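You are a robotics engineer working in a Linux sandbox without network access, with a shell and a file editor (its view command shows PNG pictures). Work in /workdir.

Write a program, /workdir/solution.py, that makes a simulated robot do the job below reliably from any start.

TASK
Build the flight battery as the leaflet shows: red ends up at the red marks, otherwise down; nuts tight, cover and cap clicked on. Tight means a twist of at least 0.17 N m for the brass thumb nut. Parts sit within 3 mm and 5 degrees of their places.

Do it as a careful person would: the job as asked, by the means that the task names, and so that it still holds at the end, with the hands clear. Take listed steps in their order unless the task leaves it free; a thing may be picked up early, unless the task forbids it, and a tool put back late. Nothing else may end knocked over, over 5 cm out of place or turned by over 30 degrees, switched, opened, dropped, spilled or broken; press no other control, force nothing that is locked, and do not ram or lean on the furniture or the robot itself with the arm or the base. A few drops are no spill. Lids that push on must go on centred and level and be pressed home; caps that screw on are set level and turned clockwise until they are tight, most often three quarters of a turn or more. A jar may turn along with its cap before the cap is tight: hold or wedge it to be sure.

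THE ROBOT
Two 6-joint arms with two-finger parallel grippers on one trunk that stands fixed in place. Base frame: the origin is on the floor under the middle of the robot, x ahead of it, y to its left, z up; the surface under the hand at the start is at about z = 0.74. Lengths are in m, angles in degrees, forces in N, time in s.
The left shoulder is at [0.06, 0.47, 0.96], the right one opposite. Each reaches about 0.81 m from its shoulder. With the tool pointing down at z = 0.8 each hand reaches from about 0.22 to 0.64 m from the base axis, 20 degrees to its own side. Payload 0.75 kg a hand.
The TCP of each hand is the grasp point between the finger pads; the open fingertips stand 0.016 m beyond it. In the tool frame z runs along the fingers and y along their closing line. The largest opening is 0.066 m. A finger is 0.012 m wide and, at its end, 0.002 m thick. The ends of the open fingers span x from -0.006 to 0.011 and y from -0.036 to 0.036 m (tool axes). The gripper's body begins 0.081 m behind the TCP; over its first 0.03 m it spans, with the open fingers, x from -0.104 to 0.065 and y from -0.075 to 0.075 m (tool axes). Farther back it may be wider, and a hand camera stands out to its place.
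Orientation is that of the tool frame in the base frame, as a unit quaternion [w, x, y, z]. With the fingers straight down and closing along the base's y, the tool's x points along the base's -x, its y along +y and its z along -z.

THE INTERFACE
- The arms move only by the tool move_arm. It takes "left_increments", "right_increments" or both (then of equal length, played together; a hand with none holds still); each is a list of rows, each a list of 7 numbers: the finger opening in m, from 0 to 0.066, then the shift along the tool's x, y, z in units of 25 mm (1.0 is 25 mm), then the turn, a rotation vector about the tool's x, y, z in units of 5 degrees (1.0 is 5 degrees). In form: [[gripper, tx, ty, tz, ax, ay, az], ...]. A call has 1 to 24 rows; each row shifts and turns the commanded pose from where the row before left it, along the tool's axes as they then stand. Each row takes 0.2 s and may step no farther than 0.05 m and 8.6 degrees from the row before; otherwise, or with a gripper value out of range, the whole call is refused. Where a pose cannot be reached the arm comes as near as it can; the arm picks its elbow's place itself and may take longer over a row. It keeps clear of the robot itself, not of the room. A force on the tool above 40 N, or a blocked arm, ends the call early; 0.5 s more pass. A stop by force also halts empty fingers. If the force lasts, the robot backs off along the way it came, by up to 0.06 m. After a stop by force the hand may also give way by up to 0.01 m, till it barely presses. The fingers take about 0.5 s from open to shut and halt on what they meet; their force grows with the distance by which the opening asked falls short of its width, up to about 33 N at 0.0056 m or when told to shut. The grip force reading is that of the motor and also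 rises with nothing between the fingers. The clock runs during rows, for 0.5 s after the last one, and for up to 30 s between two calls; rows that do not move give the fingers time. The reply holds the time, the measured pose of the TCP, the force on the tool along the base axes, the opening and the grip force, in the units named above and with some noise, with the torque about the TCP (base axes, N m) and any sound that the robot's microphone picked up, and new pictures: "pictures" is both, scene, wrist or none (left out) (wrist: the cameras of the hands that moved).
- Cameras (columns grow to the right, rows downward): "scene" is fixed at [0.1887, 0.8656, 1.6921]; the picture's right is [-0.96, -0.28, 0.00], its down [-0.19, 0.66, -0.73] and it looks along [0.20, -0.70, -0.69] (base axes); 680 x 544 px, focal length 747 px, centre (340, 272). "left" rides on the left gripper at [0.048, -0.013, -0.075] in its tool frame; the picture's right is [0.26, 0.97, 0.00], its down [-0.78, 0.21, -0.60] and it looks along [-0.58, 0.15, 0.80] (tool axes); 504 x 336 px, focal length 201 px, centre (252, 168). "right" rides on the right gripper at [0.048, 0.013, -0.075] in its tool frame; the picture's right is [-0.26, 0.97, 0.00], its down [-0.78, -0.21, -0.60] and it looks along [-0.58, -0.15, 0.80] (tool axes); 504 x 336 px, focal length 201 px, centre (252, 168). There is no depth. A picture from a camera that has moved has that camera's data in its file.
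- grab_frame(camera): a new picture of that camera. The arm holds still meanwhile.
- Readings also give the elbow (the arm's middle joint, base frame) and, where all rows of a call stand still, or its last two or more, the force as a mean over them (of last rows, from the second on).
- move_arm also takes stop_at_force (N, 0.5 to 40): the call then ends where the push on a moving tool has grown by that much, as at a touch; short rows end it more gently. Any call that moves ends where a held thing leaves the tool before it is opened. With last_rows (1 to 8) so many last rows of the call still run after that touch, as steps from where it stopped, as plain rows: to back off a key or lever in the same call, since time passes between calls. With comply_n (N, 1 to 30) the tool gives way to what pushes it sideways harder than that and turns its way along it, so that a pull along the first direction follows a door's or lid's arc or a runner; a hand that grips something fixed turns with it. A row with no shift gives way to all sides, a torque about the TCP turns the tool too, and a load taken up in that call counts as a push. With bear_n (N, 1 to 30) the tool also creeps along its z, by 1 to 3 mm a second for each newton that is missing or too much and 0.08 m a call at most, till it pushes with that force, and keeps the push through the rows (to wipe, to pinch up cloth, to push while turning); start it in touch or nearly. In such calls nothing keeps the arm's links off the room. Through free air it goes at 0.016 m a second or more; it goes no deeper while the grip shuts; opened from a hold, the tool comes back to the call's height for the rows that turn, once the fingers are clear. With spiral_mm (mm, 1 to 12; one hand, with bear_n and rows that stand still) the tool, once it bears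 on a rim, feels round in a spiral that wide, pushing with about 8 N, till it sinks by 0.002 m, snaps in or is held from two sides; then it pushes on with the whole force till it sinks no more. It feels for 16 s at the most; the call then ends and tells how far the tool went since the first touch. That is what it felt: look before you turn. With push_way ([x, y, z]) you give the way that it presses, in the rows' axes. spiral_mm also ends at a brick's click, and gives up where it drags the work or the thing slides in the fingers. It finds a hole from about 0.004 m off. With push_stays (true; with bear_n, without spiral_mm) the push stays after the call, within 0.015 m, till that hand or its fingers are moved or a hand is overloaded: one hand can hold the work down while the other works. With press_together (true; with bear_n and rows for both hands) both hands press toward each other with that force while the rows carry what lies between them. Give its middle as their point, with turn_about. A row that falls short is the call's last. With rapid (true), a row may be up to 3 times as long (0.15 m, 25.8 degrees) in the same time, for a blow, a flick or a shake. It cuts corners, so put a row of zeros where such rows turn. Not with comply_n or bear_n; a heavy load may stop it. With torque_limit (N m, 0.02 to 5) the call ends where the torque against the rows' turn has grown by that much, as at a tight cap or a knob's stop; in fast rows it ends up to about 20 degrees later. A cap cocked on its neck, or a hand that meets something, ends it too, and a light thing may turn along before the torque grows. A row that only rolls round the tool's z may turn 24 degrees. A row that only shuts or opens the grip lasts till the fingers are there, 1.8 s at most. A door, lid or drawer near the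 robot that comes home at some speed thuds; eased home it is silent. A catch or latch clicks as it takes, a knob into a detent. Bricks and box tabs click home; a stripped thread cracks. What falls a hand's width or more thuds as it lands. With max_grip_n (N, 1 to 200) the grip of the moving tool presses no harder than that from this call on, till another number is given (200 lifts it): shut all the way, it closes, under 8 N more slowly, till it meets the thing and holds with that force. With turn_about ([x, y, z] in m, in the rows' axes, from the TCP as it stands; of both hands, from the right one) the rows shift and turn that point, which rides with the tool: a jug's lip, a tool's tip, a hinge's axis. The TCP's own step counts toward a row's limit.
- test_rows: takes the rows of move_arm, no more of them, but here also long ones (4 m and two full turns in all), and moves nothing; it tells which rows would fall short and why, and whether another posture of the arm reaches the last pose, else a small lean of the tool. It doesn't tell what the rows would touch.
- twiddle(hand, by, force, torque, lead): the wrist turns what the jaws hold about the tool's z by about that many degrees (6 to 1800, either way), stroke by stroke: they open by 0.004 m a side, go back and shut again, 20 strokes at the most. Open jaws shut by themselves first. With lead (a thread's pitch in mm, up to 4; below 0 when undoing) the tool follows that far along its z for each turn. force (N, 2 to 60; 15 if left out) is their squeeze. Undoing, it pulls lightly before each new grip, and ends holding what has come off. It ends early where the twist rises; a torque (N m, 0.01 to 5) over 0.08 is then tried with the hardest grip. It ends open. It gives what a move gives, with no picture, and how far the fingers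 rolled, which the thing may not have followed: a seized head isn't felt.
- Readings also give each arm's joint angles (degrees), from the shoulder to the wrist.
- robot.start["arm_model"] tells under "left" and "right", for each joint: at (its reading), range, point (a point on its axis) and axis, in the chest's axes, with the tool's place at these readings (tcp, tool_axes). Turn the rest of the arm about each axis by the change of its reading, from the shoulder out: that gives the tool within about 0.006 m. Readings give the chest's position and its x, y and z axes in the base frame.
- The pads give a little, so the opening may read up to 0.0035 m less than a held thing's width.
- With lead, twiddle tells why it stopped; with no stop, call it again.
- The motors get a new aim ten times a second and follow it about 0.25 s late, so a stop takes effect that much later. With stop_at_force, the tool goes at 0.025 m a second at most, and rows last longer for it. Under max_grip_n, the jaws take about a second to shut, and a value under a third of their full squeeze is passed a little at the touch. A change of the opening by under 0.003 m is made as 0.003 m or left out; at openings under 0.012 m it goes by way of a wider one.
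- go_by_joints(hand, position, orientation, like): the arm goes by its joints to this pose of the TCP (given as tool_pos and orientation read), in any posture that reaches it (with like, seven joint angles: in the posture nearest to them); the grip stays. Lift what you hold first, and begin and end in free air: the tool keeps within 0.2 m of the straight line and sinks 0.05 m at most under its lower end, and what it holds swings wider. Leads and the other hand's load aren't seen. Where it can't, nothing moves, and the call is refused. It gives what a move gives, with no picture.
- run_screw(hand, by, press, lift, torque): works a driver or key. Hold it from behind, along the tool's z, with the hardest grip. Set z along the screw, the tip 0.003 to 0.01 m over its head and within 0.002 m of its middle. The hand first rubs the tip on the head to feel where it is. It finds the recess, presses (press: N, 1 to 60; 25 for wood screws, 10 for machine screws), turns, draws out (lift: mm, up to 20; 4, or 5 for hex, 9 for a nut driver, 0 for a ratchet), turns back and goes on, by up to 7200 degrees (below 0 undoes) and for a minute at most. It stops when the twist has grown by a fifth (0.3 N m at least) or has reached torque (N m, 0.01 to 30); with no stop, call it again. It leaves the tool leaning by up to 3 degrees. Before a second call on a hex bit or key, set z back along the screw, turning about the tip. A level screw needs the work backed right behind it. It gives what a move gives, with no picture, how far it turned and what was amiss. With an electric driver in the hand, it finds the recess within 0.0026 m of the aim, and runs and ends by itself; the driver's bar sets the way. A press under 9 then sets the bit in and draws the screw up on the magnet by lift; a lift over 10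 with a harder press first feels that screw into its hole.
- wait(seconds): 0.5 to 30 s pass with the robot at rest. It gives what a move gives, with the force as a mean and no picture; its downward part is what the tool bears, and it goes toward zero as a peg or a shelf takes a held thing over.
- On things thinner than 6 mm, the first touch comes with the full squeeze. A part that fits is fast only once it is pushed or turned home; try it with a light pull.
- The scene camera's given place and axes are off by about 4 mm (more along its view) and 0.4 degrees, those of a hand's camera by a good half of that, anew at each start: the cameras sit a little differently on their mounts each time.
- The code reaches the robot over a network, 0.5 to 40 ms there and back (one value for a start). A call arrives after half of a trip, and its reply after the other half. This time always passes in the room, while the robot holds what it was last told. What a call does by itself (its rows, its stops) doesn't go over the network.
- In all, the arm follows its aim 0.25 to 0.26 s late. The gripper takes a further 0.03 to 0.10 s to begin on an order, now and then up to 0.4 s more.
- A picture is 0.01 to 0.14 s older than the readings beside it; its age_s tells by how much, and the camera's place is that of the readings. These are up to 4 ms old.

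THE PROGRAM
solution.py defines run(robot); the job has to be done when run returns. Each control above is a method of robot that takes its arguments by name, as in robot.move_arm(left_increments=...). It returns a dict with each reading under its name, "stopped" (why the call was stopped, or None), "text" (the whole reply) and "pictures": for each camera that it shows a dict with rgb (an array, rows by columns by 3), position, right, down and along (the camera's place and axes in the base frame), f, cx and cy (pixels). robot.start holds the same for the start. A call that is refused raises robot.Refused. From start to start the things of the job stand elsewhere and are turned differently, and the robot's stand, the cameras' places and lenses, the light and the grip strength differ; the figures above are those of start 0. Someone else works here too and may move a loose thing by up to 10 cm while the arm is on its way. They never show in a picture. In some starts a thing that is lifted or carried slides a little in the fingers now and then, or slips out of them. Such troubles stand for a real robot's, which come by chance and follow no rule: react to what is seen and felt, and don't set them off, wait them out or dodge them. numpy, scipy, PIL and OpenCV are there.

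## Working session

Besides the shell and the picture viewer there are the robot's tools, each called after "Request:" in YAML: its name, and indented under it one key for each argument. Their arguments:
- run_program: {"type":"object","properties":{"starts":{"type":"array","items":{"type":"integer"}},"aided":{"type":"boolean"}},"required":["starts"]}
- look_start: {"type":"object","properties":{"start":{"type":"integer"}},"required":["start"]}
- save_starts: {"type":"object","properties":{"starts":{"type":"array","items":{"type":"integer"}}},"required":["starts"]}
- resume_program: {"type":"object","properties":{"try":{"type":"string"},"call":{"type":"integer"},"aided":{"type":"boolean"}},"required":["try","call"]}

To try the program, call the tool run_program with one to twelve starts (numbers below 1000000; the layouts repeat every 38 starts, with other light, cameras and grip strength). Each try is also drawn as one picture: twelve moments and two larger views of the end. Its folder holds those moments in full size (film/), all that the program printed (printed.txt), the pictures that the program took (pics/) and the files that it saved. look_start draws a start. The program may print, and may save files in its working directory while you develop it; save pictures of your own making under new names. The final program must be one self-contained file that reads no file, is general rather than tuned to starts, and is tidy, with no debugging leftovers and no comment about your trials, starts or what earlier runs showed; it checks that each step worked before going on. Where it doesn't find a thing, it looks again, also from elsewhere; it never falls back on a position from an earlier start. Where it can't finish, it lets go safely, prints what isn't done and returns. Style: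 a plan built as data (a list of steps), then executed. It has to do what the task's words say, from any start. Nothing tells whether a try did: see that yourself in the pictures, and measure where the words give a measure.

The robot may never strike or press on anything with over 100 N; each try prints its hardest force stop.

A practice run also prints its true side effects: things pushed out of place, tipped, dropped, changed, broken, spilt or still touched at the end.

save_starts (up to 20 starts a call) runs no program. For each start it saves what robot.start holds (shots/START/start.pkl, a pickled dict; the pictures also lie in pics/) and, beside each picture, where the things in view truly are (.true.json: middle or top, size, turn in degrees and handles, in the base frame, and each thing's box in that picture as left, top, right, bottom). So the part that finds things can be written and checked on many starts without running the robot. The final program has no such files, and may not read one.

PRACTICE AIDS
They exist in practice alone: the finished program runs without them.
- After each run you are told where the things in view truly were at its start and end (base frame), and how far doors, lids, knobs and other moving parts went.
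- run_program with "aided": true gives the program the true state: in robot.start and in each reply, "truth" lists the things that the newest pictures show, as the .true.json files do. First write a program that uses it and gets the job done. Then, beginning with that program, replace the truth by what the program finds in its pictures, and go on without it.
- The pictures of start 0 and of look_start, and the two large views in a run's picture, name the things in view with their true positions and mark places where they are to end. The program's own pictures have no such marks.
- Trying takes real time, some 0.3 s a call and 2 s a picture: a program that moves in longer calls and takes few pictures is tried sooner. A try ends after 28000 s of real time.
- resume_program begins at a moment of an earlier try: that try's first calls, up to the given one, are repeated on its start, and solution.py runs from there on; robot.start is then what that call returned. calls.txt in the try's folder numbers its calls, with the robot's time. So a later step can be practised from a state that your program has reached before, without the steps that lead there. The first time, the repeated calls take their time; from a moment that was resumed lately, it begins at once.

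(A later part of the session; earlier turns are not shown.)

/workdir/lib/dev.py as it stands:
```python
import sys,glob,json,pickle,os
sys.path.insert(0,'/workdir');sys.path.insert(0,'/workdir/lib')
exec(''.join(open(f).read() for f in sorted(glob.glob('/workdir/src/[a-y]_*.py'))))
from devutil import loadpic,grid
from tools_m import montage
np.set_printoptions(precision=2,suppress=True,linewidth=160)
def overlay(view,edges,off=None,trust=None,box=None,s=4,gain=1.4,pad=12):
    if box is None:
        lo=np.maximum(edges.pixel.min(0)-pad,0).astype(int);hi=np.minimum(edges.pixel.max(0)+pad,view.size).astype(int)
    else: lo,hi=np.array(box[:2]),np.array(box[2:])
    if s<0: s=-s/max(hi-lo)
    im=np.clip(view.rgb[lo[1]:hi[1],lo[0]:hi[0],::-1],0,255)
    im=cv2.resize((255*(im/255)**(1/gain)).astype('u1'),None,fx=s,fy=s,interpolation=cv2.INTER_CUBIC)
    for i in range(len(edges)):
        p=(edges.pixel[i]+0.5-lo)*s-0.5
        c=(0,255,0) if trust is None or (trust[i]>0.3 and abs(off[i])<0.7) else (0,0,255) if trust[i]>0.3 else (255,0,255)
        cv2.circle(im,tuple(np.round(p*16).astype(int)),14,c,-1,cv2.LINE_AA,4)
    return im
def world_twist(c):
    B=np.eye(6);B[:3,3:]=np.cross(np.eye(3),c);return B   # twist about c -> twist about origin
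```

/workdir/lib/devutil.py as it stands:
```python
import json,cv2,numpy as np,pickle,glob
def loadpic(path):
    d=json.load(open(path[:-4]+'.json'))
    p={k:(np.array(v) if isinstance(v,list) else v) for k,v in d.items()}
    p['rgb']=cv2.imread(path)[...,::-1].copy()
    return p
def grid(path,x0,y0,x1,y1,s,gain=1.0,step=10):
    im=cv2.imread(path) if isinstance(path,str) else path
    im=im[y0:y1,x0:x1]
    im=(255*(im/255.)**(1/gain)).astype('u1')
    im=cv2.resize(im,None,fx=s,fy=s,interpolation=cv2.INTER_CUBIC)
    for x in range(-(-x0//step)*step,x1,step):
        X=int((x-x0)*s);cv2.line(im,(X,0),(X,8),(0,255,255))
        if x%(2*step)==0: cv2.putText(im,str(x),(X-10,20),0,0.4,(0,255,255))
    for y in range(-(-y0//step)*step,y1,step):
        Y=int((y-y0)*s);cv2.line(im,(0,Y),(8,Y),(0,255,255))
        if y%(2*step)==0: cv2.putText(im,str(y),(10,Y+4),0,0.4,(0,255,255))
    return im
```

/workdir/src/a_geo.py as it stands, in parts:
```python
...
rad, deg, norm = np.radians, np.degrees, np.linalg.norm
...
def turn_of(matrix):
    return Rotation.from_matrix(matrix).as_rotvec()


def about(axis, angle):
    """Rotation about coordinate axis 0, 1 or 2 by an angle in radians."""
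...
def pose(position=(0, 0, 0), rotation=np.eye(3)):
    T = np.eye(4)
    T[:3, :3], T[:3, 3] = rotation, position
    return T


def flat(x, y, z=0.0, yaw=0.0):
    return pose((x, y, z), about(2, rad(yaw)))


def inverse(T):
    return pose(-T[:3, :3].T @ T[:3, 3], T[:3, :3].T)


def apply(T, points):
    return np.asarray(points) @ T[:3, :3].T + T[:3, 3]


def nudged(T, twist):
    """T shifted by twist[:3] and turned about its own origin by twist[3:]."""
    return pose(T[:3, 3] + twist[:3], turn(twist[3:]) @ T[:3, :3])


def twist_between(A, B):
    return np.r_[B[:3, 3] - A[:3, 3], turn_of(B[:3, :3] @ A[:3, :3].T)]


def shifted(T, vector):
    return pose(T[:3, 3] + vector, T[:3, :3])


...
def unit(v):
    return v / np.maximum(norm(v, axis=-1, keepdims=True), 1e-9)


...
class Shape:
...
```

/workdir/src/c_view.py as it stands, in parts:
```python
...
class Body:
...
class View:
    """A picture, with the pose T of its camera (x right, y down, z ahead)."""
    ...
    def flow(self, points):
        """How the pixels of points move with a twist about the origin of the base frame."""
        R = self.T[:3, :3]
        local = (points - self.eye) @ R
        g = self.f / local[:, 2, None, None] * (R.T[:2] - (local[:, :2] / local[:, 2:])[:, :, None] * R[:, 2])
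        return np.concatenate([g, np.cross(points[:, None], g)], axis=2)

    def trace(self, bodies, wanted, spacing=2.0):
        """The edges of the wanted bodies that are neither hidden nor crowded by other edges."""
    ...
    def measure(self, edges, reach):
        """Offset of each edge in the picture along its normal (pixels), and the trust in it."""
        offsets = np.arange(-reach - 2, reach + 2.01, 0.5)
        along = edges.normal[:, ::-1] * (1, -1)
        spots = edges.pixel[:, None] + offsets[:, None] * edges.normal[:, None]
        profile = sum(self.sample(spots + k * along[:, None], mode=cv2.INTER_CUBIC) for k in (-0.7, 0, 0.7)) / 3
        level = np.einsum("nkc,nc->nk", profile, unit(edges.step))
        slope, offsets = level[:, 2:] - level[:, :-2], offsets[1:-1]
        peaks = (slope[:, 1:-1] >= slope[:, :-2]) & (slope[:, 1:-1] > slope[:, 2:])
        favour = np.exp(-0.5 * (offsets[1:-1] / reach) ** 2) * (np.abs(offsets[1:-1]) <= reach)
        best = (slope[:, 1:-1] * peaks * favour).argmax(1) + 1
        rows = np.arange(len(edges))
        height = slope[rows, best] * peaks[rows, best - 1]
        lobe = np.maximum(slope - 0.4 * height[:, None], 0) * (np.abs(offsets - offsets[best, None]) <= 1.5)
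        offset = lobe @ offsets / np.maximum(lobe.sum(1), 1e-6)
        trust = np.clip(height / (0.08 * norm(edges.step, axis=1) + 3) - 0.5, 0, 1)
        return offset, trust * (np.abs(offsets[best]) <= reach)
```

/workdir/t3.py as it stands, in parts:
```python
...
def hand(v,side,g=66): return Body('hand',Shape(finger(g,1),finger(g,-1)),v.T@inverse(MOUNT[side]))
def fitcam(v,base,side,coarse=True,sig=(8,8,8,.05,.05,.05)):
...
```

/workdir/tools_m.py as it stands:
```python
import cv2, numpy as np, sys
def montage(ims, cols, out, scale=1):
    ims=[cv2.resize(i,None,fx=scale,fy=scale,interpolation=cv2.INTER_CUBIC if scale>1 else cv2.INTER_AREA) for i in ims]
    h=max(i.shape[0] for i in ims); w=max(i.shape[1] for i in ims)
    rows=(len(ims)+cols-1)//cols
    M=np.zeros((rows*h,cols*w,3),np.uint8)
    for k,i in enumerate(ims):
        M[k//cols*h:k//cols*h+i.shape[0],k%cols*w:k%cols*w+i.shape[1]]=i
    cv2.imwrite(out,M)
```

View /workdir/v/m.png

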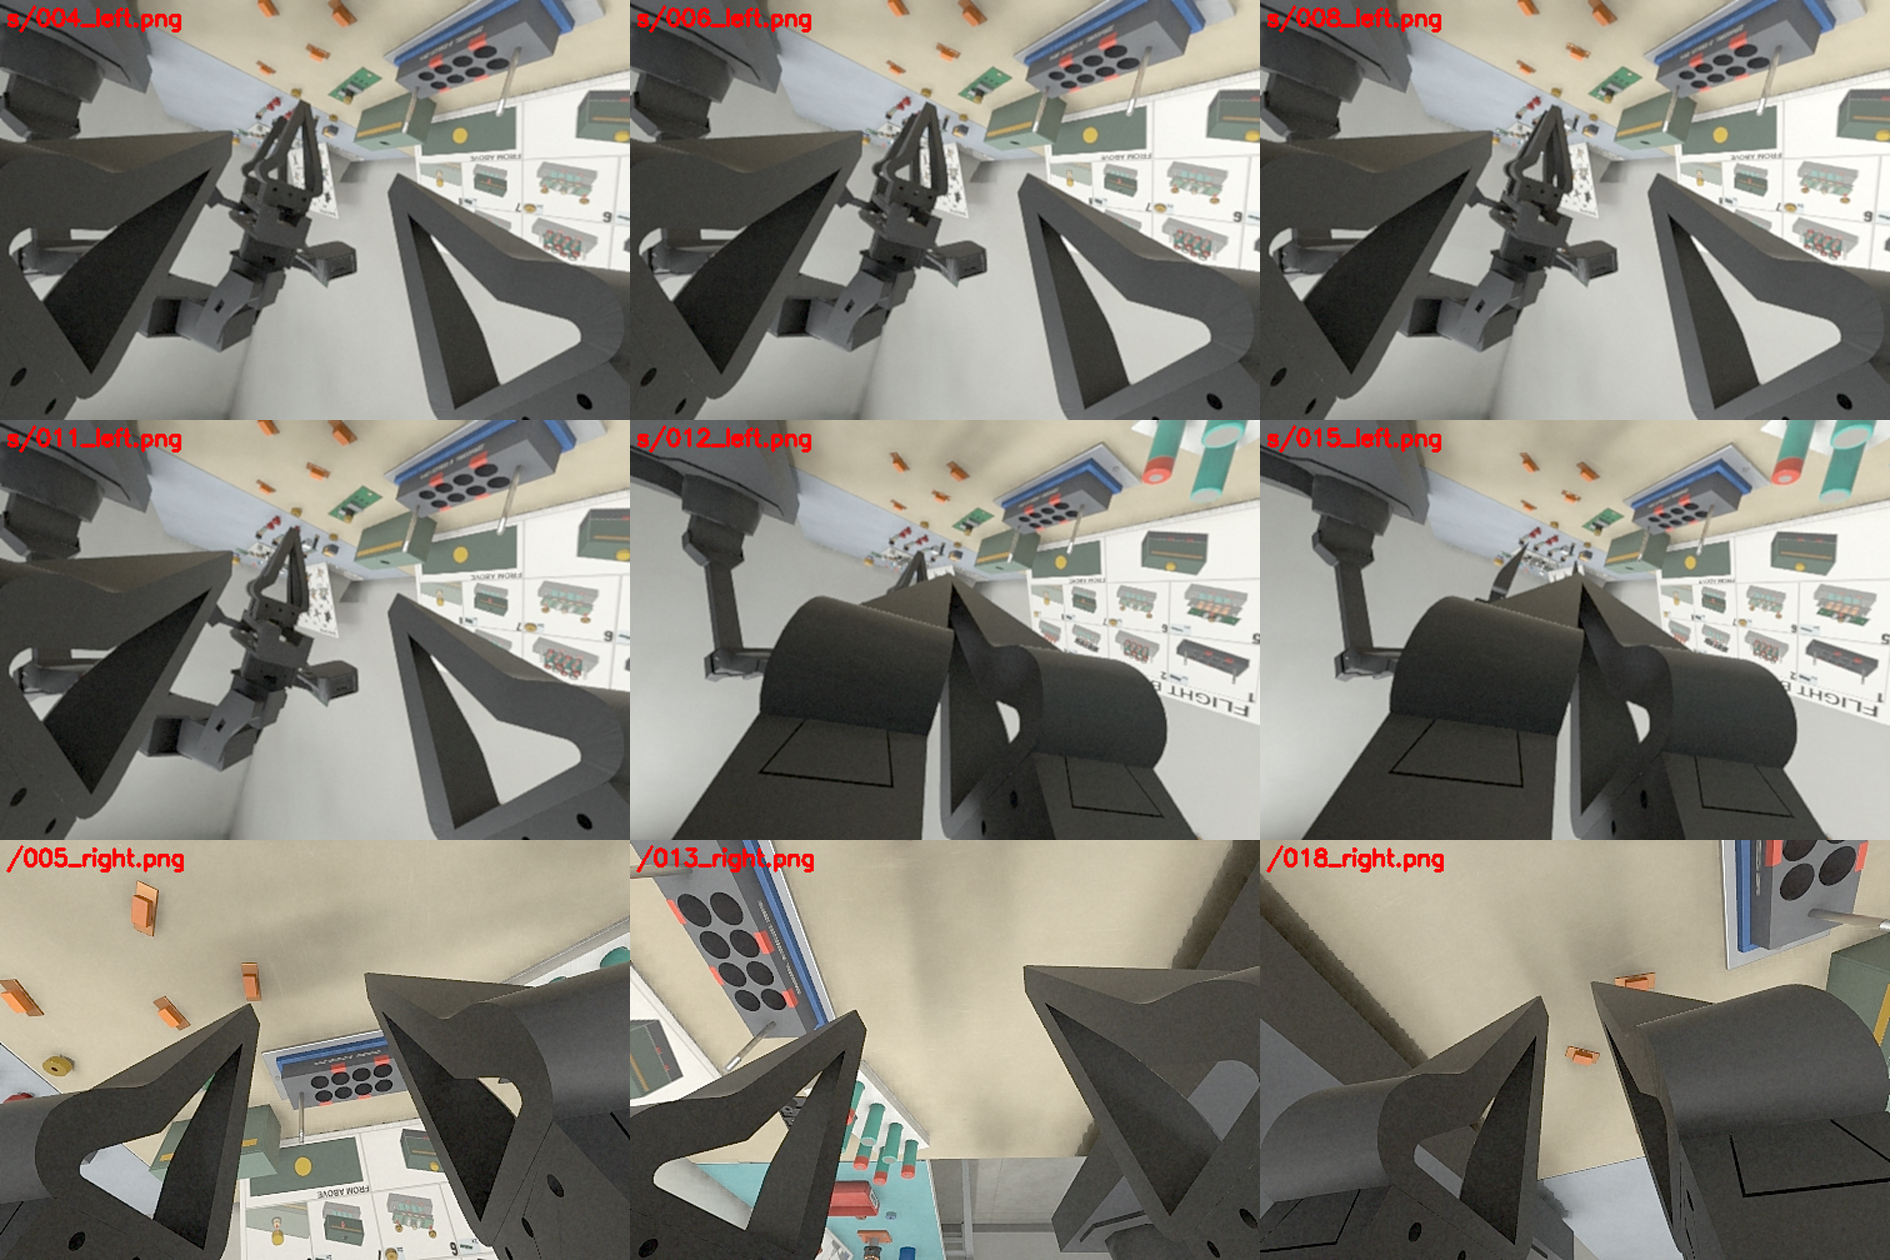

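```bash
cd /workdir && cat > src/d_arm.py <<'EOF'


# ---------------------------------------------------------------------- arms

UPPER_ARM, FOREARM, HAND = np.array([59.5, 0, 300]), 300.0, 199.8
LOWEST, HIGHEST = rad([-170, -100, 19, -170, 8, -170]), rad([170, 68, 165, 170, 120, 170])
DOWN = np.diag([-1.0, 1, -1])


def leaning(azimuth, lean, roll=0.0):
    """Tool axes: fingers down, leaning out toward the azimuth, rolled about their own axis (degrees)."""
    return about(2, rad(azimuth)) @ about(1, -rad(lean)) @ DOWN @ about(2, rad(roll))


class Linkage:
    """The joints of one arm: waist, shoulder, elbow, forearm roll, wrist pitch, wrist roll."""

    def __init__(self, shoulder):
        self.shoulder = np.array(shoulder, float)

    def chain(self, q):
        """Tool pose, joint axes and a point on each axis."""
        waist = about(2, q[0])
        fore = waist @ about(1, q[1] + q[2])
        rolled = fore @ about(2, q[3])
        tool = rolled @ about(1, q[4]) @ about(2, q[5])
        elbow = self.shoulder + waist @ about(1, q[1]) @ UPPER_ARM
        wrist = elbow + FOREARM * fore[:, 2]
        axes = np.array([Z, waist[:, 1], waist[:, 1], fore[:, 2], rolled[:, 1], tool[:, 2]])
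        return pose(wrist + HAND * tool[:, 2], tool), axes, np.array([self.shoulder] * 2 + [elbow] + [wrist] * 3)

    def solve(self, T):
        """Joint angles for a tool pose; beyond its reach the arm is stretched toward it."""
        x, y, z = T[:3, 3] - HAND * T[:3, 2] - self.shoulder
        upper, offset = norm(UPPER_ARM), np.arctan2(UPPER_ARM[0], UPPER_ARM[2])
        bend = np.arccos(np.clip((x * x + y * y + z * z - upper ** 2 - FOREARM ** 2) / (2 * upper * FOREARM), -1, 1))
        waist = np.arctan2(y, x)
        lift = np.arctan2(np.hypot(x, y), z) - np.arctan2(FOREARM * np.sin(bend), upper + FOREARM * np.cos(bend))
        M = (about(2, waist) @ about(1, lift + bend)).T @ T[:3, :3]
        return np.array([waist, lift - offset, bend + offset, np.arctan2(M[1, 2], M[0, 2]),
                         np.arccos(np.clip(M[2, 2], -1, 1)), np.arctan2(M[2, 1], -M[2, 0])])

    @staticmethod
    def spare(q):
        """Degrees left to the nearest joint limit."""
        return deg(min((q - LOWEST).min(), (HIGHEST - q).min()))
EOF
cat > ex.py <<'EOF'
import pickle,time
LOG=[]
class A0:
    def __init__(s,robot,side):
        s.r=robot;s.side=side;s.sg=1 if side=='right' else -1;s.k=Linkage((60,-470*s.sg,960));s.read(robot.start);s.cmd=s.T.copy();s.g=.066
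    def read(s,o):
        w,x,y,z=o[s.side+'_orientation'];s.T=pose(1000*np.array(o[s.side+'_tool_pos']),Rotation.from_quat([x,y,z,w]).as_matrix());s.q=s.k.solve(s.T)
    def go(s,Ts,tag=None,hold=2):
        rows=[]
        for T in Ts:
            q0,q1=s.k.solve(s.cmd),s.k.solve(T)
            n=int(max(norm(T[:3,3]-s.cmd[:3,3])/32,deg(abs(q1-q0)).max()/6,deg(norm(twist_between(s.cmd,T)[3:]))/6))+1
            for i in range(1,n+1):
                N=s.k.chain(q0+(q1-q0)*i/n)[0];d=inverse(s.cmd)@N;s.cmd=N
                rows.append([s.g,*(d[:3,3]/25),*(deg(turn_of(d[:3,:3]))/5)])
        rows+=[[s.g,0,0,0,0,0,0]]*hold
        while rows:
            k={'pictures':'wrist'} if tag and len(rows)<=24 else {}
            o=s.r.move_arm(**{s.side+'_increments':[list(map(float,r)) for r in rows[:24]]},**k);rows=rows[24:]
            if o['stopped']: print('STOP',o['stopped'],tag)
        s.read(o)
        if tag: LOG.append(dict(side=s.side,tag=tag,cmd=s.cmd.copy(),T=s.T.copy(),g=s.g,pic=o['pictures'][s.side],o={k:v for k,v in o.items() if k not in('pictures','text')}))
        return o
def views(A,target,n,rng,dist,zmin,leans=(0,55),rolls=70,azs=45):
    out=[]
    for i in range(4000):
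        az0=deg(np.arctan2(*(np.array(target[:2])-A.k.shoulder[:2])[::-1]))
        R=leaning(az0+rng.uniform(-azs,azs),rng.uniform(*leans),rng.uniform(-rolls,rolls))
        cam=np.array([48,13*A.sg,-75]);ray=unit(np.array([rng.uniform(8,25),rng.uniform(-8,8),30])-cam)
        T=pose(np.array(target)-R@(cam+ray*rng.uniform(*dist)),R);q=A.k.solve(T)
        P=apply(T,[(10,36,16),(10,-36,16),(0,0,16),(65,0,-75),(30,75,-81),(30,-75,-81),(-30,75,-81),(-30,-75,-81),(-104,0,-100)])
        if A.k.spare(q)<3 or q[4]<rad(20) or abs(q[3])>rad(75) or P[:,2].min()<zmin or P[:,0].max()>680 or T[0,3]<250: continue
        if ((P[:,2]<875)&(abs(P[:,0]-575)<50)&(abs(P[:,1]+25)<115)).any(): continue
        if ((P[:,2]<850)&(P[:,0]>585)&(P[:,1]<-120)).any() or ((P[:,2]<845)&(P[:,0]<610)&(P[:,1]>80)).any(): continue
        out.append(T)
        if len(out)==n: break
    return sorted(out,key=lambda T:A.k.solve(T)[5])
def up(T,z=905): return shifted(T,Z*max(0,z-T[2,3]))
def run(robot):
    rng=np.random.default_rng(1);first=abs(robot.start['right_tool_pos'][1]+.1158)<.002
    R,L=A0(robot,'right'),A0(robot,'left')
    print(robot.test_rows(right_increments=[[.066,0,0,0,0,0,0]]))
    for A in (R,L):
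        jobs=[('base',(575,-25,780),12,(150,260),860),('base',(575,-25,780),12,(260,450),860)]
        if first and A is R: jobs+=[('link',(441,-114,746),6,(125,160),765),('nut',(487,-383,747),6,(125,150),765),('board',(557,-256,755),6,(150,220),800),('cover',(650,-240,790),6,(170,260),850),('cap',(690,-370,746),4,(140,200),790)]
        if first and A is L: jobs+=[('rack',(520,225,790),7,(150,260),850),('frame',(654,259,748),7,(140,220),790)]
        if not first: jobs=[(a,b,c,d,900) for a,b,c,d,e in jobs]
        A.go([pose((350,-300*A.sg,1000),leaning(30*A.sg,0))])
        for tag,t,n,d,z in jobs:
            for T in views(A,t,n,rng,d,z): A.go([up(A.cmd),up(T),T],tag)
        A.go([up(A.cmd,950),pose((330,-330*A.sg,1000),leaning(20*A.sg,0))])
        for g in (.066,.04,.02,.01): A.g=g;A.go([],'finger',4)
        A.g=.066
    pickle.dump(LOG,open('log.pkl','wb'))
EOF
cat src/a_geo.py src/d_arm.py ex.py > solution.py; python - <<'EOF'
import json,glob
zs=set()
for f in glob.glob('/workdir/shots/*/pics/000_scene.true.json'):
    for t in json.load(open(f))['things']: zs.add((t['name'],tuple(t.get('foot_top_z',()))))
print(sorted(zs))
EOF
```

```text
[('balance board', (0.74, 0.773)), ('battery cover', (0.74, 0.819)), ('brass thumb nut', (0.74, 0.754)), ('copper link', (0.74, 0.753)), ('link frame', (0.74, 0.757)), ('round cell', (0.746, 0.816))]
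```

Request:
run_program:
  starts: [0,5]

```text
start 0: the program ran to its end; ended at 328 s after 108 calls; force stops 0; side effects: none; picture: runs/009_start0/film.png
truly, at the start (base frame, m): round cell middle [0.47, 0.285, 0.781], turned 112.0 degrees; round cell middle [0.517, 0.304, 0.781], turned 112.0 degrees; round cell middle [0.489, 0.239, 0.781], turned 112.0 degrees; round cell middle [0.536, 0.257, 0.781], turned 112.0 degrees; round cell middle [0.508, 0.192, 0.781], turned 112.0 degrees; round cell middle [0.554, 0.211, 0.781], turned 112.0 degrees; round cell middle [0.527, 0.146, 0.781], turned 112.0 degrees; round cell middle [0.573, 0.165, 0.781], turned 112.0 degrees; link frame middle [0.654, 0.259, 0.748], turned -97.0 degrees; copper link middle [0.441, -0.114, 0.746], turned -103.0 degrees; copper link middle [0.456, -0.213, 0.746], turned -78.0 degrees; copper link middle [0.357, -0.18, 0.746], turned -128.0 degrees; copper link middle [0.404, -0.354, 0.746], turned -99.0 degrees; balance board middle [0.557, -0.256, 0.756], turned -85.0 degrees; brass thumb nut middle [0.487, -0.383, 0.747], turned -71.0 degrees; brass thumb nut middle [0.612, -0.416, 0.747], turned -109.0 degrees
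truly, at the end (base frame, m): round cell middle [0.47, 0.285, 0.781], turned 112.0 degrees; round cell middle [0.517, 0.304, 0.781], turned 112.0 degrees; round cell middle [0.489, 0.239, 0.781], turned 112.0 degrees; round cell middle [0.536, 0.257, 0.781], turned 112.0 degrees; round cell middle [0.508, 0.192, 0.781], turned 112.0 degrees; round cell middle [0.554, 0.211, 0.781], turned 112.0 degrees; round cell middle [0.527, 0.146, 0.781], turned 112.0 degrees; round cell middle [0.573, 0.165, 0.781], turned 112.0 degrees; link frame middle [0.654, 0.259, 0.748], turned -97.0 degrees; copper link middle [0.441, -0.114, 0.746], turned -103.0 degrees; copper link middle [0.456, -0.213, 0.746], turned -78.0 degrees; copper link middle [0.357, -0.18, 0.746], turned -128.0 degrees; copper link middle [0.404, -0.354, 0.746], turned -99.0 degrees; balance board middle [0.557, -0.256, 0.756], turned -85.0 degrees; brass thumb nut middle [0.487, -0.383, 0.747], turned -71.0 degrees; brass thumb nut middle [0.612, -0.416, 0.747], turned -109.0 degrees
{'stopped': None, 'text': 'every row is in reach', 'every row is in reach': '', 'pictures': {}}

start 5: the program ran to its end; ended at 158 s after 62 calls; force stops 0; side effects: none; picture: runs/009_start5/film.png
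truly, at the start (base frame, m): round cell middle [0.514, 0.331, 0.781], turned 73.0 degrees; round cell middle [0.562, 0.317, 0.781], turned 73.0 degrees; round cell middle [0.499, 0.283, 0.781], turned 73.0 degrees; round cell middle [0.547, 0.269, 0.781], turned 73.0 degrees; round cell middle [0.485, 0.236, 0.781], turned 73.0 degrees; round cell middle [0.533, 0.221, 0.781], turned 73.0 degrees; round cell middle [0.471, 0.188, 0.781], turned 73.0 degrees; round cell middle [0.519, 0.173, 0.781], turned 73.0 degrees; link frame middle [0.665, 0.218, 0.748], turned -90.0 degrees; copper link middle [0.432, -0.147, 0.746], turned -69.0 degrees; copper link middle [0.445, -0.233, 0.746], turned -93.0 degrees; copper link middle [0.382, -0.285, 0.746], turned -115.0 degrees; copper link middle [0.352, -0.226, 0.746], turned -88.0 degrees; balance board middle [0.552, -0.264, 0.756], turned -93.0 degrees; brass thumb nut middle [0.429, -0.375, 0.747], turned -96.0 degrees; battery cover middle [0.656, -0.241, 0.78], turned -95.0 degrees
truly, at the end (base frame, m): round cell middle [0.514, 0.331, 0.781], turned 73.0 degrees; round cell middle [0.562, 0.317, 0.781], turned 73.0 degrees; round cell middle [0.499, 0.283, 0.781], turned 73.0 degrees; round cell middle [0.547, 0.269, 0.781], turned 73.0 degrees; round cell middle [0.471, 0.188, 0.781], turned 73.0 degrees; round cell middle [0.519, 0.173, 0.781], turned 73.0 degrees; link frame middle [0.665, 0.218, 0.748], turned -90.0 degrees; copper link middle [0.432, -0.147, 0.746], turned -69.0 degrees; copper link middle [0.445, -0.233, 0.746], turned -93.0 degrees; copper link middle [0.382, -0.285, 0.746], turned -115.0 degrees; copper link middle [0.352, -0.226, 0.746], turned -88.0 degrees; balance board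 middle [0.552, -0.264, 0.756], turned -93.0 degrees; brass thumb nut middle [0.429, -0.375, 0.747], turned -96.0 degrees; brass thumb nut middle [0.493, -0.382, 0.747], turned -108.0 degrees; battery cover middle [0.656, -0.241, 0.78], turned -95.0 degrees; connector cap middle [0.727, -0.359, 0.747], turned -128.0 degrees
{'stopped': None, 'text': 'every row is in reach', 'every row is in reach': '', 'pictures': {}}
```

```bash
cd /workdir && cat > t6.py <<'EOF'
__name__='x';exec(open('t3.py').read())
out={}
for st,bp in ((0,(575,-30)),(5,None)):
    L=[l for l in pickle.load(open('runs/009_start%d/log.pkl'%st,'rb')) if l['tag']=='base']
    base=Body('base',Shape(*BASE.solids,*NEST.solids),flat(*(bp or (570,-15)),746));ims=[];res=[]
    for l in L:
        best=None
        for k in range(4):
            v=View(l['pic']);T0=v.T.copy()
            if k and res: v.T=nudged(v.T,twist_between(res[-min(k,len(res))]['T0'],res[-min(k,len(res))]['T']))
            try: e,off,tr,_=fitcam(v,base,l['side'],sig=(10,10,8,.04,.04,.04))
            except Exception as ex: continue
            ql=((tr>.3)&(abs(off)<.7)).mean()
            if best is None or ql>best[0]: best=ql,v,e,off,tr
            if ql>.8: break
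        ql,v,e,off,tr=best
        J=np.einsum('ni,nij->nj',e.normal,-v.flow(e.point)@world_twist(v.eye));w=tr/(1+(off/.4)**2)
        if ql>.7: res.append(dict(side=l['side'],tool=l['T'],cmd=l['cmd'],T0=T0,T=v.T,H=J.T@(J*w[:,None]),ql=ql))
        print(l['side'][0],len(e),round(ql,2),end='; ')
        ims.append(cv2.resize(overlay(v,e,off,tr,box=(0,0,504,200),s=1),None,fx=.62,fy=.62,interpolation=cv2.INTER_AREA))
    out[st]=res;print()
    if st: montage(ims,6,'v/m.png')
pickle.dump(out,open('v/cal.pkl','wb'))
EOF
python t6.py
```

```text
r 625 0.88; r 818 0.83; r 802 0.92; r 919 0.9; r 815 0.89; r 1000 0.96; r 930 0.95; r 1275 0.92; r 1282 0.9; r 1041 0.89; r 1050 0.96; r 1032 0.87; r 488 0.96; r 561 0.97; r 601 0.95; r 619 0.97; r 815 0.96; r 579 0.96; r 898 0.95; r 597 0.96; r 1015 0.92; r 780 0.9; r 466 0.96; r 760 0.88; l 1018 0.85; l 1044 0.9; l 1085 0.93; l 1047 0.83; l 1042 0.9; l 1035 0.89; l 975 0.79; l 1003 0.88; l 942 0.89; l 919 0.88; l 807 0.93; l 801 0.82; l 579 0.76; l 997 0.85; l 521 0.82; l 519 0.95; l 971 0.8; l 480 0.92; l 691 0.93; l 720 0.9; l 580 0.9; l 729 0.94; l 551 0.85; l 422 0.89; 
r 906 0.91; r 784 0.84; r 937 0.91; r 980 0.94; r 987 0.91; r 1131 0.95; r 1031 0.93; r 1013 0.92; r 1110 0.91; r 844 0.89; r 1044 0.93; r 1118 0.9; r 756 0.92; r 684 0.82; r 455 0.96; r 384 0.97; r 395 0.92; r 453 0.95; r 536 0.97; r 518 0.95; r 685 0.89; r 896 0.96; r 678 0.87; r 537 0.98; l 1045 0.8; l 1051 0.76; l 876 0.87; l 1070 0.77; l 1100 0.79; l 1153 0.77; l 1111 0.8; l 986 0.83; l 932 0.83; l 865 0.74; l 863 0.85; l 808 0.79; l 592 0.75; l 810 0.81; l 596 0.84; l 492 0.8; l 691 0.84; l 514 0.78; l 761 0.83; l 653 0.82; l 537 0.86; l 400 0.79; l 532 0.86; l 689 0.78; 
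```

View /workdir/v/m.png

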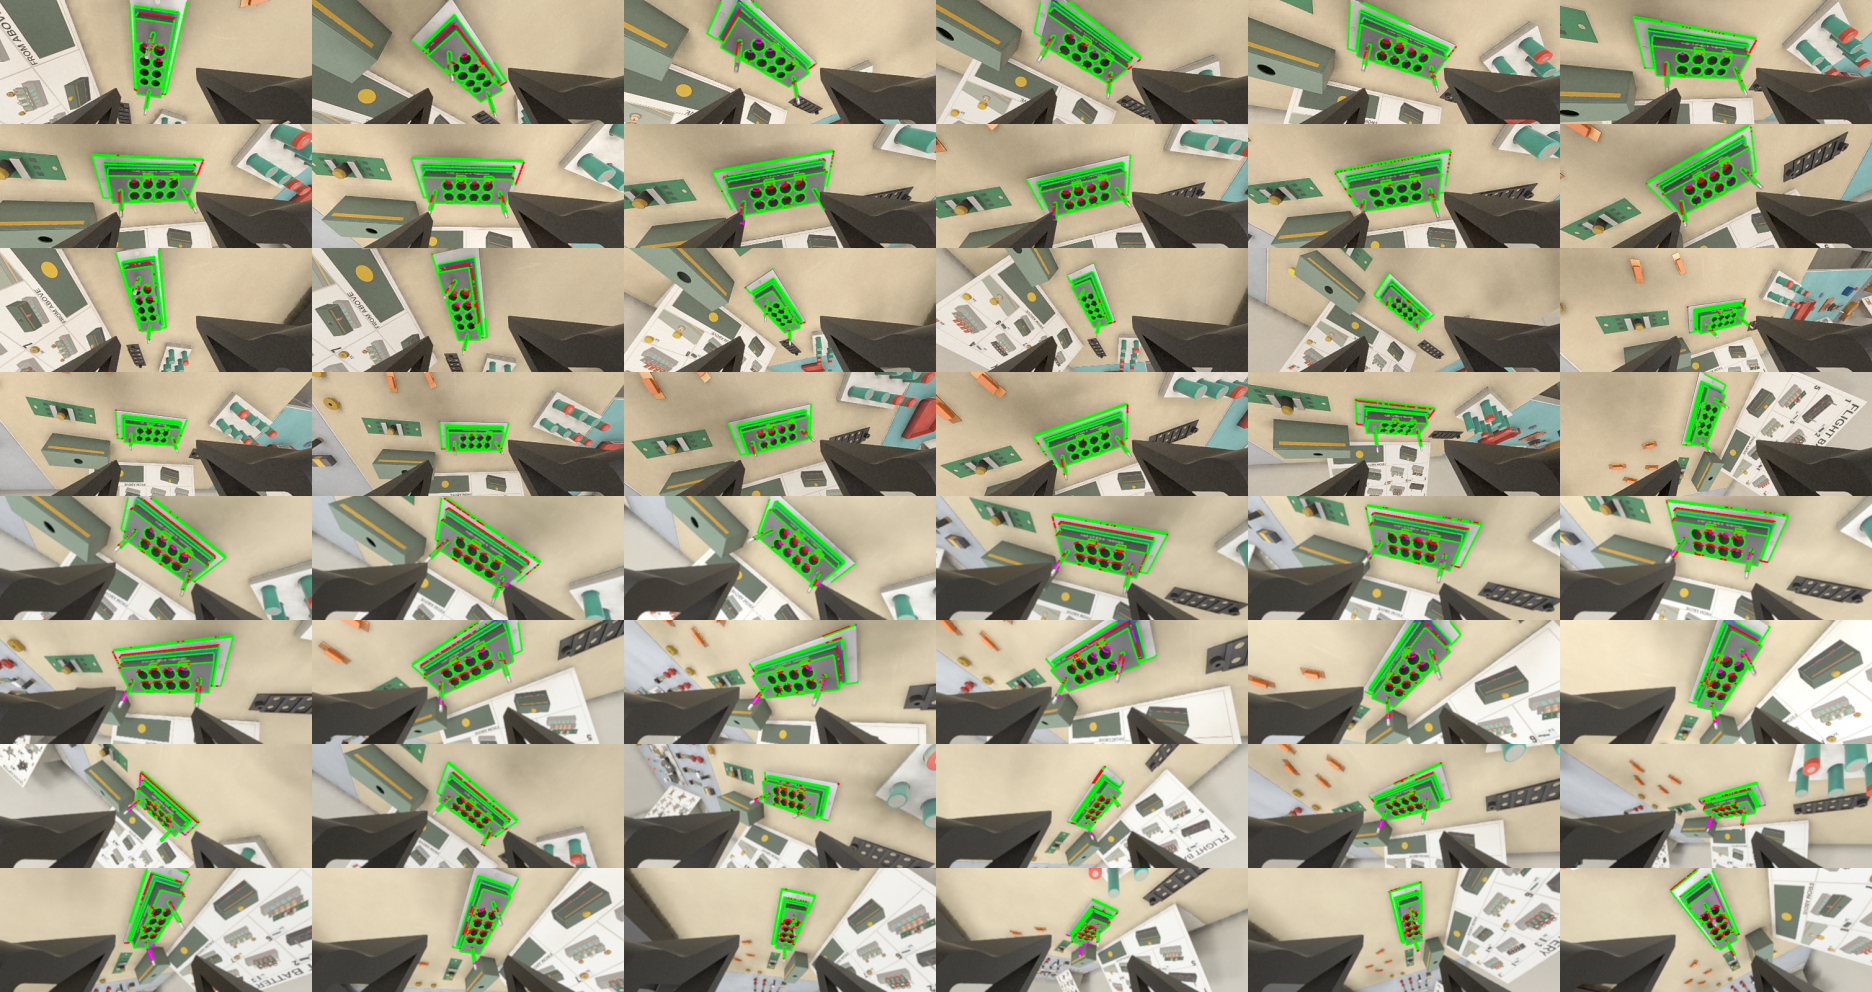

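```bash
cd /workdir && cat > t7.py <<'EOF'
__name__='x';exec(open('t3.py').read())
cal=pickle.load(open('v/cal.pkl','rb'))
for st,bp in ((0,(575,-30)),(5,(570,-15))):
    L=[l for l in pickle.load(open('runs/009_start%d/log.pkl'%st,'rb')) if l['tag']=='base']
    base=Body('base',Shape(*BASE.solids,*NEST.solids),flat(*bp,746))
    for side in ('right','left'):
      for gam in (1,1.5,2.2):
        B=[];M=[]
        for l,c in list(zip(L,cal[st])):
            if l['side']!=side: continue
            v=View(l['pic']);v.T=c['T'].copy();v.rgb=(v.rgb/128)**gam*128/gam
            e=v.trace([base,hand(v,side)],[base]);off,tr=v.measure(e,2)
            J=np.c_[np.einsum('ni,nij->nj',e.normal,-v.flow(e.point)@world_twist(v.eye)),-np.tanh(e.step.sum(1)/100)];d=np.zeros(7)
            for it in range(6):
                w=tr/(1+((off-J@d)/.5)**2);d=np.linalg.solve(J.T@(J*w[:,None]),J.T@(w*off))
            B.append(d[6]);M.append(1.48*np.median(abs(off-J@d)[tr>.3]))
        print(st,side,gam,'bias %.2f +- %.2f  mad %.3f'%(np.mean(B),np.std(B),np.mean(M)))
EOF
python t7.py
```

```text
0 right 1 bias 0.04 +- 0.04  mad 0.282
0 right 1.5 bias -0.00 +- 0.05  mad 0.284
0 right 2.2 bias -0.06 +- 0.05  mad 0.287
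0 left 1 bias 0.30 +- 0.05  mad 0.293
0 left 1.5 bias 0.17 +- 0.05  mad 0.278
0 left 2.2 bias 0.03 +- 0.06  mad 0.269
5 right 1 bias 0.06 +- 0.06  mad 0.267
5 right 1.5 bias -0.01 +- 0.06  mad 0.263
5 right 2.2 bias -0.08 +- 0.06  mad 0.259
5 left 1 bias 0.38 +- 0.08  mad 0.351
5 left 1.5 bias 0.22 +- 0.08  mad 0.330
5 left 2.2 bias 0.03 +- 0.08  mad 0.315
```

```bash
cd /workdir && python - <<'EOF'
s=open('src/c_view.py').read()
old=s[s.index("        level = np.einsum("):s.index("        trust = np.clip(")]
new='''        slope, linear = (np.einsum("nkc,nc->nk", p[:, 2:] - p[:, :-2], unit(edges.step))
                         for p in (profile, profile ** 2))
        offsets = offsets[1:-1]
        peaks = (slope[:, 1:-1] >= slope[:, :-2]) & (slope[:, 1:-1] > slope[:, 2:])
        favour = np.exp(-0.5 * (offsets[1:-1] / reach) ** 2) * (np.abs(offsets[1:-1]) <= reach)
        best = (slope[:, 1:-1] * peaks * favour).argmax(1) + 1
        rows = np.arange(len(edges))
        height = slope[rows, best] * peaks[rows, best - 1]
        linear = linear * (np.abs(offsets - offsets[best, None]) <= 2)
        lobe = np.maximum(linear - 0.4 * linear.max(1, keepdims=True), 0)
        offset = lobe @ offsets / np.maximum(lobe.sum(1), 1e-6)
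'''
open('src/c_view.py','w').write(s.replace(old,new))
EOF
python t6.py >/dev/null; python t7.py | grep ' 1 '; cat > t8.py <<'EOF'
exec(open('lib/dev.py').read())
from scipy.optimize import least_squares
cal=pickle.load(open('v/cal.pkl','rb'))
def torques(K,q):
    T,A,P=K.chain(q);E,W=P[2],P[3]
    M=[(0.8,K.shoulder+.85*(E-K.shoulder),1),(0.75,E+.55*(W-E),2),(0.85,apply(T,(-12,0,-105)),5)]
    return np.array([sum(m*9.81e-3*np.cross(c-P[j],-Z)@A[j] for m,c,last in M if j<=last) for j in range(6)])
for st in cal:
  for model in ('off','off+flex','off+flex+sign'):
    K={s:Linkage((60,-470*g,960)) for s,g in (('right',1),('left',-1))};R=cal[st]
    for r in R:
        r['q']=K[r['side']].solve(r['tool']);r['tau']=torques(K[r['side']],r['q'])
        C=np.linalg.inv(r['H'])*1.0**2+np.diag(np.r_[[.3]*3,rad([.1]*3)]**2);r['W']=np.linalg.cholesky(np.linalg.inv(C)).T
    pri=np.r_[np.tile(np.r_[[3]*6,[2 if 'flex' in model else 1e-4]*6,[.5 if 'sign' in model else 1e-4]*6,[3]*3,[.3]*3],2),[10,10,.5] if st else [.3,.3,.3]]
    c0=np.array([575,-30,746] if st==0 else [570,-15,746.])
    def errs(x):
        B=flat(*(c0+(x[-3],x[-2],0)),x[-1])@flat(*-c0);out=[]
        for r in R:
            p=x[:24] if r['side']=='right' else x[24:48];k=K[r['side']]
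            T=k.chain(r['q']+rad(p[:6]+p[6:12]*r['tau']+p[12:18]*np.tanh(r['tau']/.02)))[0]@nudged(inverse(r['tool'])@r['T0'],np.r_[p[18:21],rad(p[21:24])])
            out.append((twist_between(r['T'],inverse(B)@T),apply(B@r['T']@inverse(T),c0+(0,0,35))-apply(B,c0+(0,0,35))+apply(B,c0+(0,0,35))-(c0+(0,0,35))))
        return out
    def f(z): return np.r_[np.concatenate([r['W']@e[0] for r,e in zip(R,errs(z*pri))]),z]
    s=least_squares(f,np.zeros(51),loss='soft_l1',f_scale=2);x=s.x*pri
    E=errs(x);print(st,model,'rms chi',np.sqrt((s.fun[:-51]**2).mean()).round(2),'cam pos',np.std([e[0][:3] for e in E],0),'rot',deg(np.std([e[0][3:] for e in E],0)),'at base',np.std([e[1] for e in E],0),'base',x[-3:])
    if model!='off':
        for p in (x[:24],x[24:48]): print('   off',p[:6],'flex',p[6:12],'sign',p[12:18],'eye',p[18:])
print(np.array([r['tau'] for r in R]).min(0),np.array([r['tau'] for r in R]).max(0))
EOF
python t8.py
```

```text
0 right 1 bias -0.15 +- 0.05  mad 0.275
0 left 1 bias 0.03 +- 0.06  mad 0.272
5 right 1 bias -0.13 +- 0.06  mad 0.264
5 left 1 bias 0.06 +- 0.08  mad 0.322
0 off rms chi 1.09 cam pos [1.48 2.05 1.45] rot [0.31 0.2  0.27] at base [0.61 0.54 0.78] base [3.16 1.72 0.54]
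0 off+flex rms chi 1.02 cam pos [1.46 2.14 1.2 ] rot [0.34 0.22 0.26] at base [0.63 0.51 0.43] base [2.96 0.69 0.46]
   off [ 0.31 -0.45  0.14  0.09 -1.82 -3.05] flex [ 0.   -0.    0.12  0.6   0.11 -2.69] sign [ 0. -0. -0. -0.  0. -0.] eye [-0.25  0.35  3.09 -0.22 -0.69 -0.06]
   off [ 1.39  0.53 -0.61 -3.08  0.89 -2.15] flex [ 0.   -0.05  0.01  0.27  0.2  -0.32] sign [ 0.  0. -0. -0. -0.  0.] eye [ 0.52  0.66  2.9   0.04 -0.38 -0.03]
0 off+flex+sign rms chi 1.02 cam pos [1.47 2.15 1.2 ] rot [0.34 0.21 0.26] at base [0.65 0.49 0.44] base [2.97 0.67 0.47]
   off [ 0.31 -0.44  0.13  0.09 -1.78 -3.05] flex [ 0.   -0.    0.12  0.64  0.1  -1.1 ] sign [ 0.   -0.01  0.   -0.01 -0.04 -0.08] eye [-0.24  0.34  3.09 -0.22 -0.69 -0.06]
   off [ 1.39  0.54 -0.75 -3.08  0.94 -2.15] flex [ 0.   -0.06  0.05  0.45  0.15 -0.38] sign [ 0.    0.01 -0.02 -0.06 -0.04 -0.  ] eye [ 0.51  0.6   2.85  0.04 -0.39 -0.03]
5 off rms chi 1.07 cam pos [1.5  1.52 1.36] rot [0.22 0.28 0.18] at base [0.67 0.53 1.02] base [  9.03 -21.7   -0.33]
5 off+flex rms chi 0.92 cam pos [1.31 1.68 1.26] rot [0.24 0.28 0.18] at base [0.5  0.44 0.6 ] base [ 10.34 -21.74  -0.3 ]
   off [-0.27  0.94  0.25 -2.04  1.68  2.28] flex [ 0.   -0.05 -0.29  0.41  0.55 -1.02] sign [-0. -0.  0. -0.  0. -0.] eye [ 4.12 -0.55  2.26  0.09 -0.7   0.04]
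   off [-0.37  1.14 -1.36 -0.27 -1.11 -1.99] flex [ 0.   -0.07  0.07  0.06 -0.26 -1.74] sign [-0.  0. -0. -0. -0. -0.] eye [ 3.15  1.3   1.09  0.27 -0.55 -0.04]
5 off+flex+sign rms chi 0.91 cam pos [1.31 1.67 1.26] rot [0.24 0.28 0.17] at base [0.5  0.44 0.6 ] base [ 10.34 -21.75  -0.31]
   off [-0.27  0.92  0.25 -2.04  1.64  2.3 ] flex [-0.   -0.05 -0.3   0.53  0.55  0.29] sign [ 0.    0.03  0.01 -0.03  0.04 -0.07] eye [ 4.17 -0.57  2.27  0.08 -0.7   0.04]
   off [-0.38  1.1  -1.31 -0.26 -1.07 -1.99] flex [-0.   -0.07  0.07  0.11 -0.22  0.49] sign [ 0.    0.03 -0.04 -0.01 -0.05 -0.11] eye [ 3.18  1.35  1.17  0.28 -0.56 -0.04]
[ 0.    5.15  3.53 -0.31  0.01 -0.05] [ 0.   10.44  4.11  0.42  0.55  0.05]
```

```bash
cd /workdir && sed -i 's/profile \*\* 2))/np.maximum(profile, 0) ** 1.8))/' src/c_view.py && cat > t9.py <<'EOF'
__name__='x';exec(open('t3.py').read())
cal=pickle.load(open('v/cal.pkl','rb'))
for st,bp in ((0,(575,-30)),(5,(570,-15))):
    L=[l for l in pickle.load(open('runs/009_start%d/log.pkl'%st,'rb')) if l['tag']=='base']
    base=Body('base',BASE,flat(*bp,746));nest=Body('nest',NEST,flat(*bp,746))
    for side in ('right','left'):
        rows=[]
        for l,c in list(zip(L,cal[st])):
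            if l['side']!=side: continue
            v=View(l['pic']);v.T=c['T'].copy()
            e=v.trace([base,nest,hand(v,side)],[base]);off,tr=v.measure(e,2)
            u=(e.pixel-v.centre);r2=(u**2).sum(1)/v.f**2;un=(u*e.normal).sum(1)
            A=np.c_[un/100,e.normal,un*r2/100,-np.tanh(e.step.sum(1)/100)]
            rows.append([A,np.einsum('ni,nij->nj',e.normal,-v.flow(e.point)@world_twist(v.eye)),off,tr,np.zeros(6)])
        for cols in ([4],[0,4],[3,4],[0,1,2,3,4]):
            x=np.zeros(len(cols))
            for it in range(6):
                H=0;b=0;back=[]
                for A,C,off,tr,d in rows:
                    A=A[:,cols];w=tr/(1+((off-A@x-C@d)/.5)**2);Ci=np.linalg.inv(C.T@(C*w[:,None]));AC=A.T@(C*w[:,None]);cb=C.T@(w*off)
                    H=H+A.T@(A*w[:,None])-AC@Ci@AC.T;b=b+A.T@(w*off)-AC@Ci@cb;back.append((Ci,AC,cb))
                x=np.linalg.solve(H,b)
                for r,(Ci,AC,cb) in zip(rows,back): r[4]=Ci@(cb-AC.T@x)
            res=np.concatenate([(r[2]-r[0][:,cols]@x-r[1]@r[4])[r[3]>.3] for r in rows])
            print(st,side,v.f,cols,x,'sd',np.sqrt(np.diag(np.linalg.inv(H)))*.5,'mad %.3f'%(1.48*np.median(abs(res))))
EOF
python t9.py
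```

```text
0 right 201.2 [4] [-0.17] sd [0.01] mad 0.248
0 right 201.2 [0, 4] [-1.06 -0.18] sd [0.15 0.01] mad 0.247
0 right 201.2 [3, 4] [ 1.67 -0.17] sd [0.09 0.01] mad 0.232
0 right 201.2 [0, 1, 2, 3, 4] [ 1.14 -0.57  4.87  0.71 -0.14] sd [0.2  0.23 0.42 0.2  0.01] mad 0.214
0 left 201.2 [4] [0.01] sd [0.01] mad 0.226
0 left 201.2 [0, 4] [-0.01  0.02] sd [0.17 0.01] mad 0.226
0 left 201.2 [3, 4] [1.08 0.01] sd [0.14 0.01] mad 0.217
0 left 201.2 [0, 1, 2, 3, 4] [ 1.37 -0.41  6.86 -0.85  0.04] sd [0.23 0.23 0.48 0.26 0.01] mad 0.204
5 right 201.2 [4] [-0.13] sd [0.01] mad 0.255
5 right 201.2 [0, 4] [-0.65 -0.14] sd [0.2  0.01] mad 0.254
5 right 201.2 [3, 4] [ 2.01 -0.13] sd [0.13 0.01] mad 0.232
5 right 201.2 [0, 1, 2, 3, 4] [ 2.93  0.67  8.68 -0.48 -0.08] sd [0.26 0.23 0.45 0.25 0.01] mad 0.195
5 left 201.2 [4] [0.09] sd [0.01] mad 0.277
5 left 201.2 [0, 4] [-0.77  0.09] sd [0.18 0.01] mad 0.273
5 left 201.2 [3, 4] [1.89 0.1 ] sd [0.1  0.01] mad 0.251
5 left 201.2 [0, 1, 2, 3, 4] [ 3.05 -1.09  8.63 -0.27  0.15] sd [0.25 0.23 0.49 0.23 0.01] mad 0.219
```

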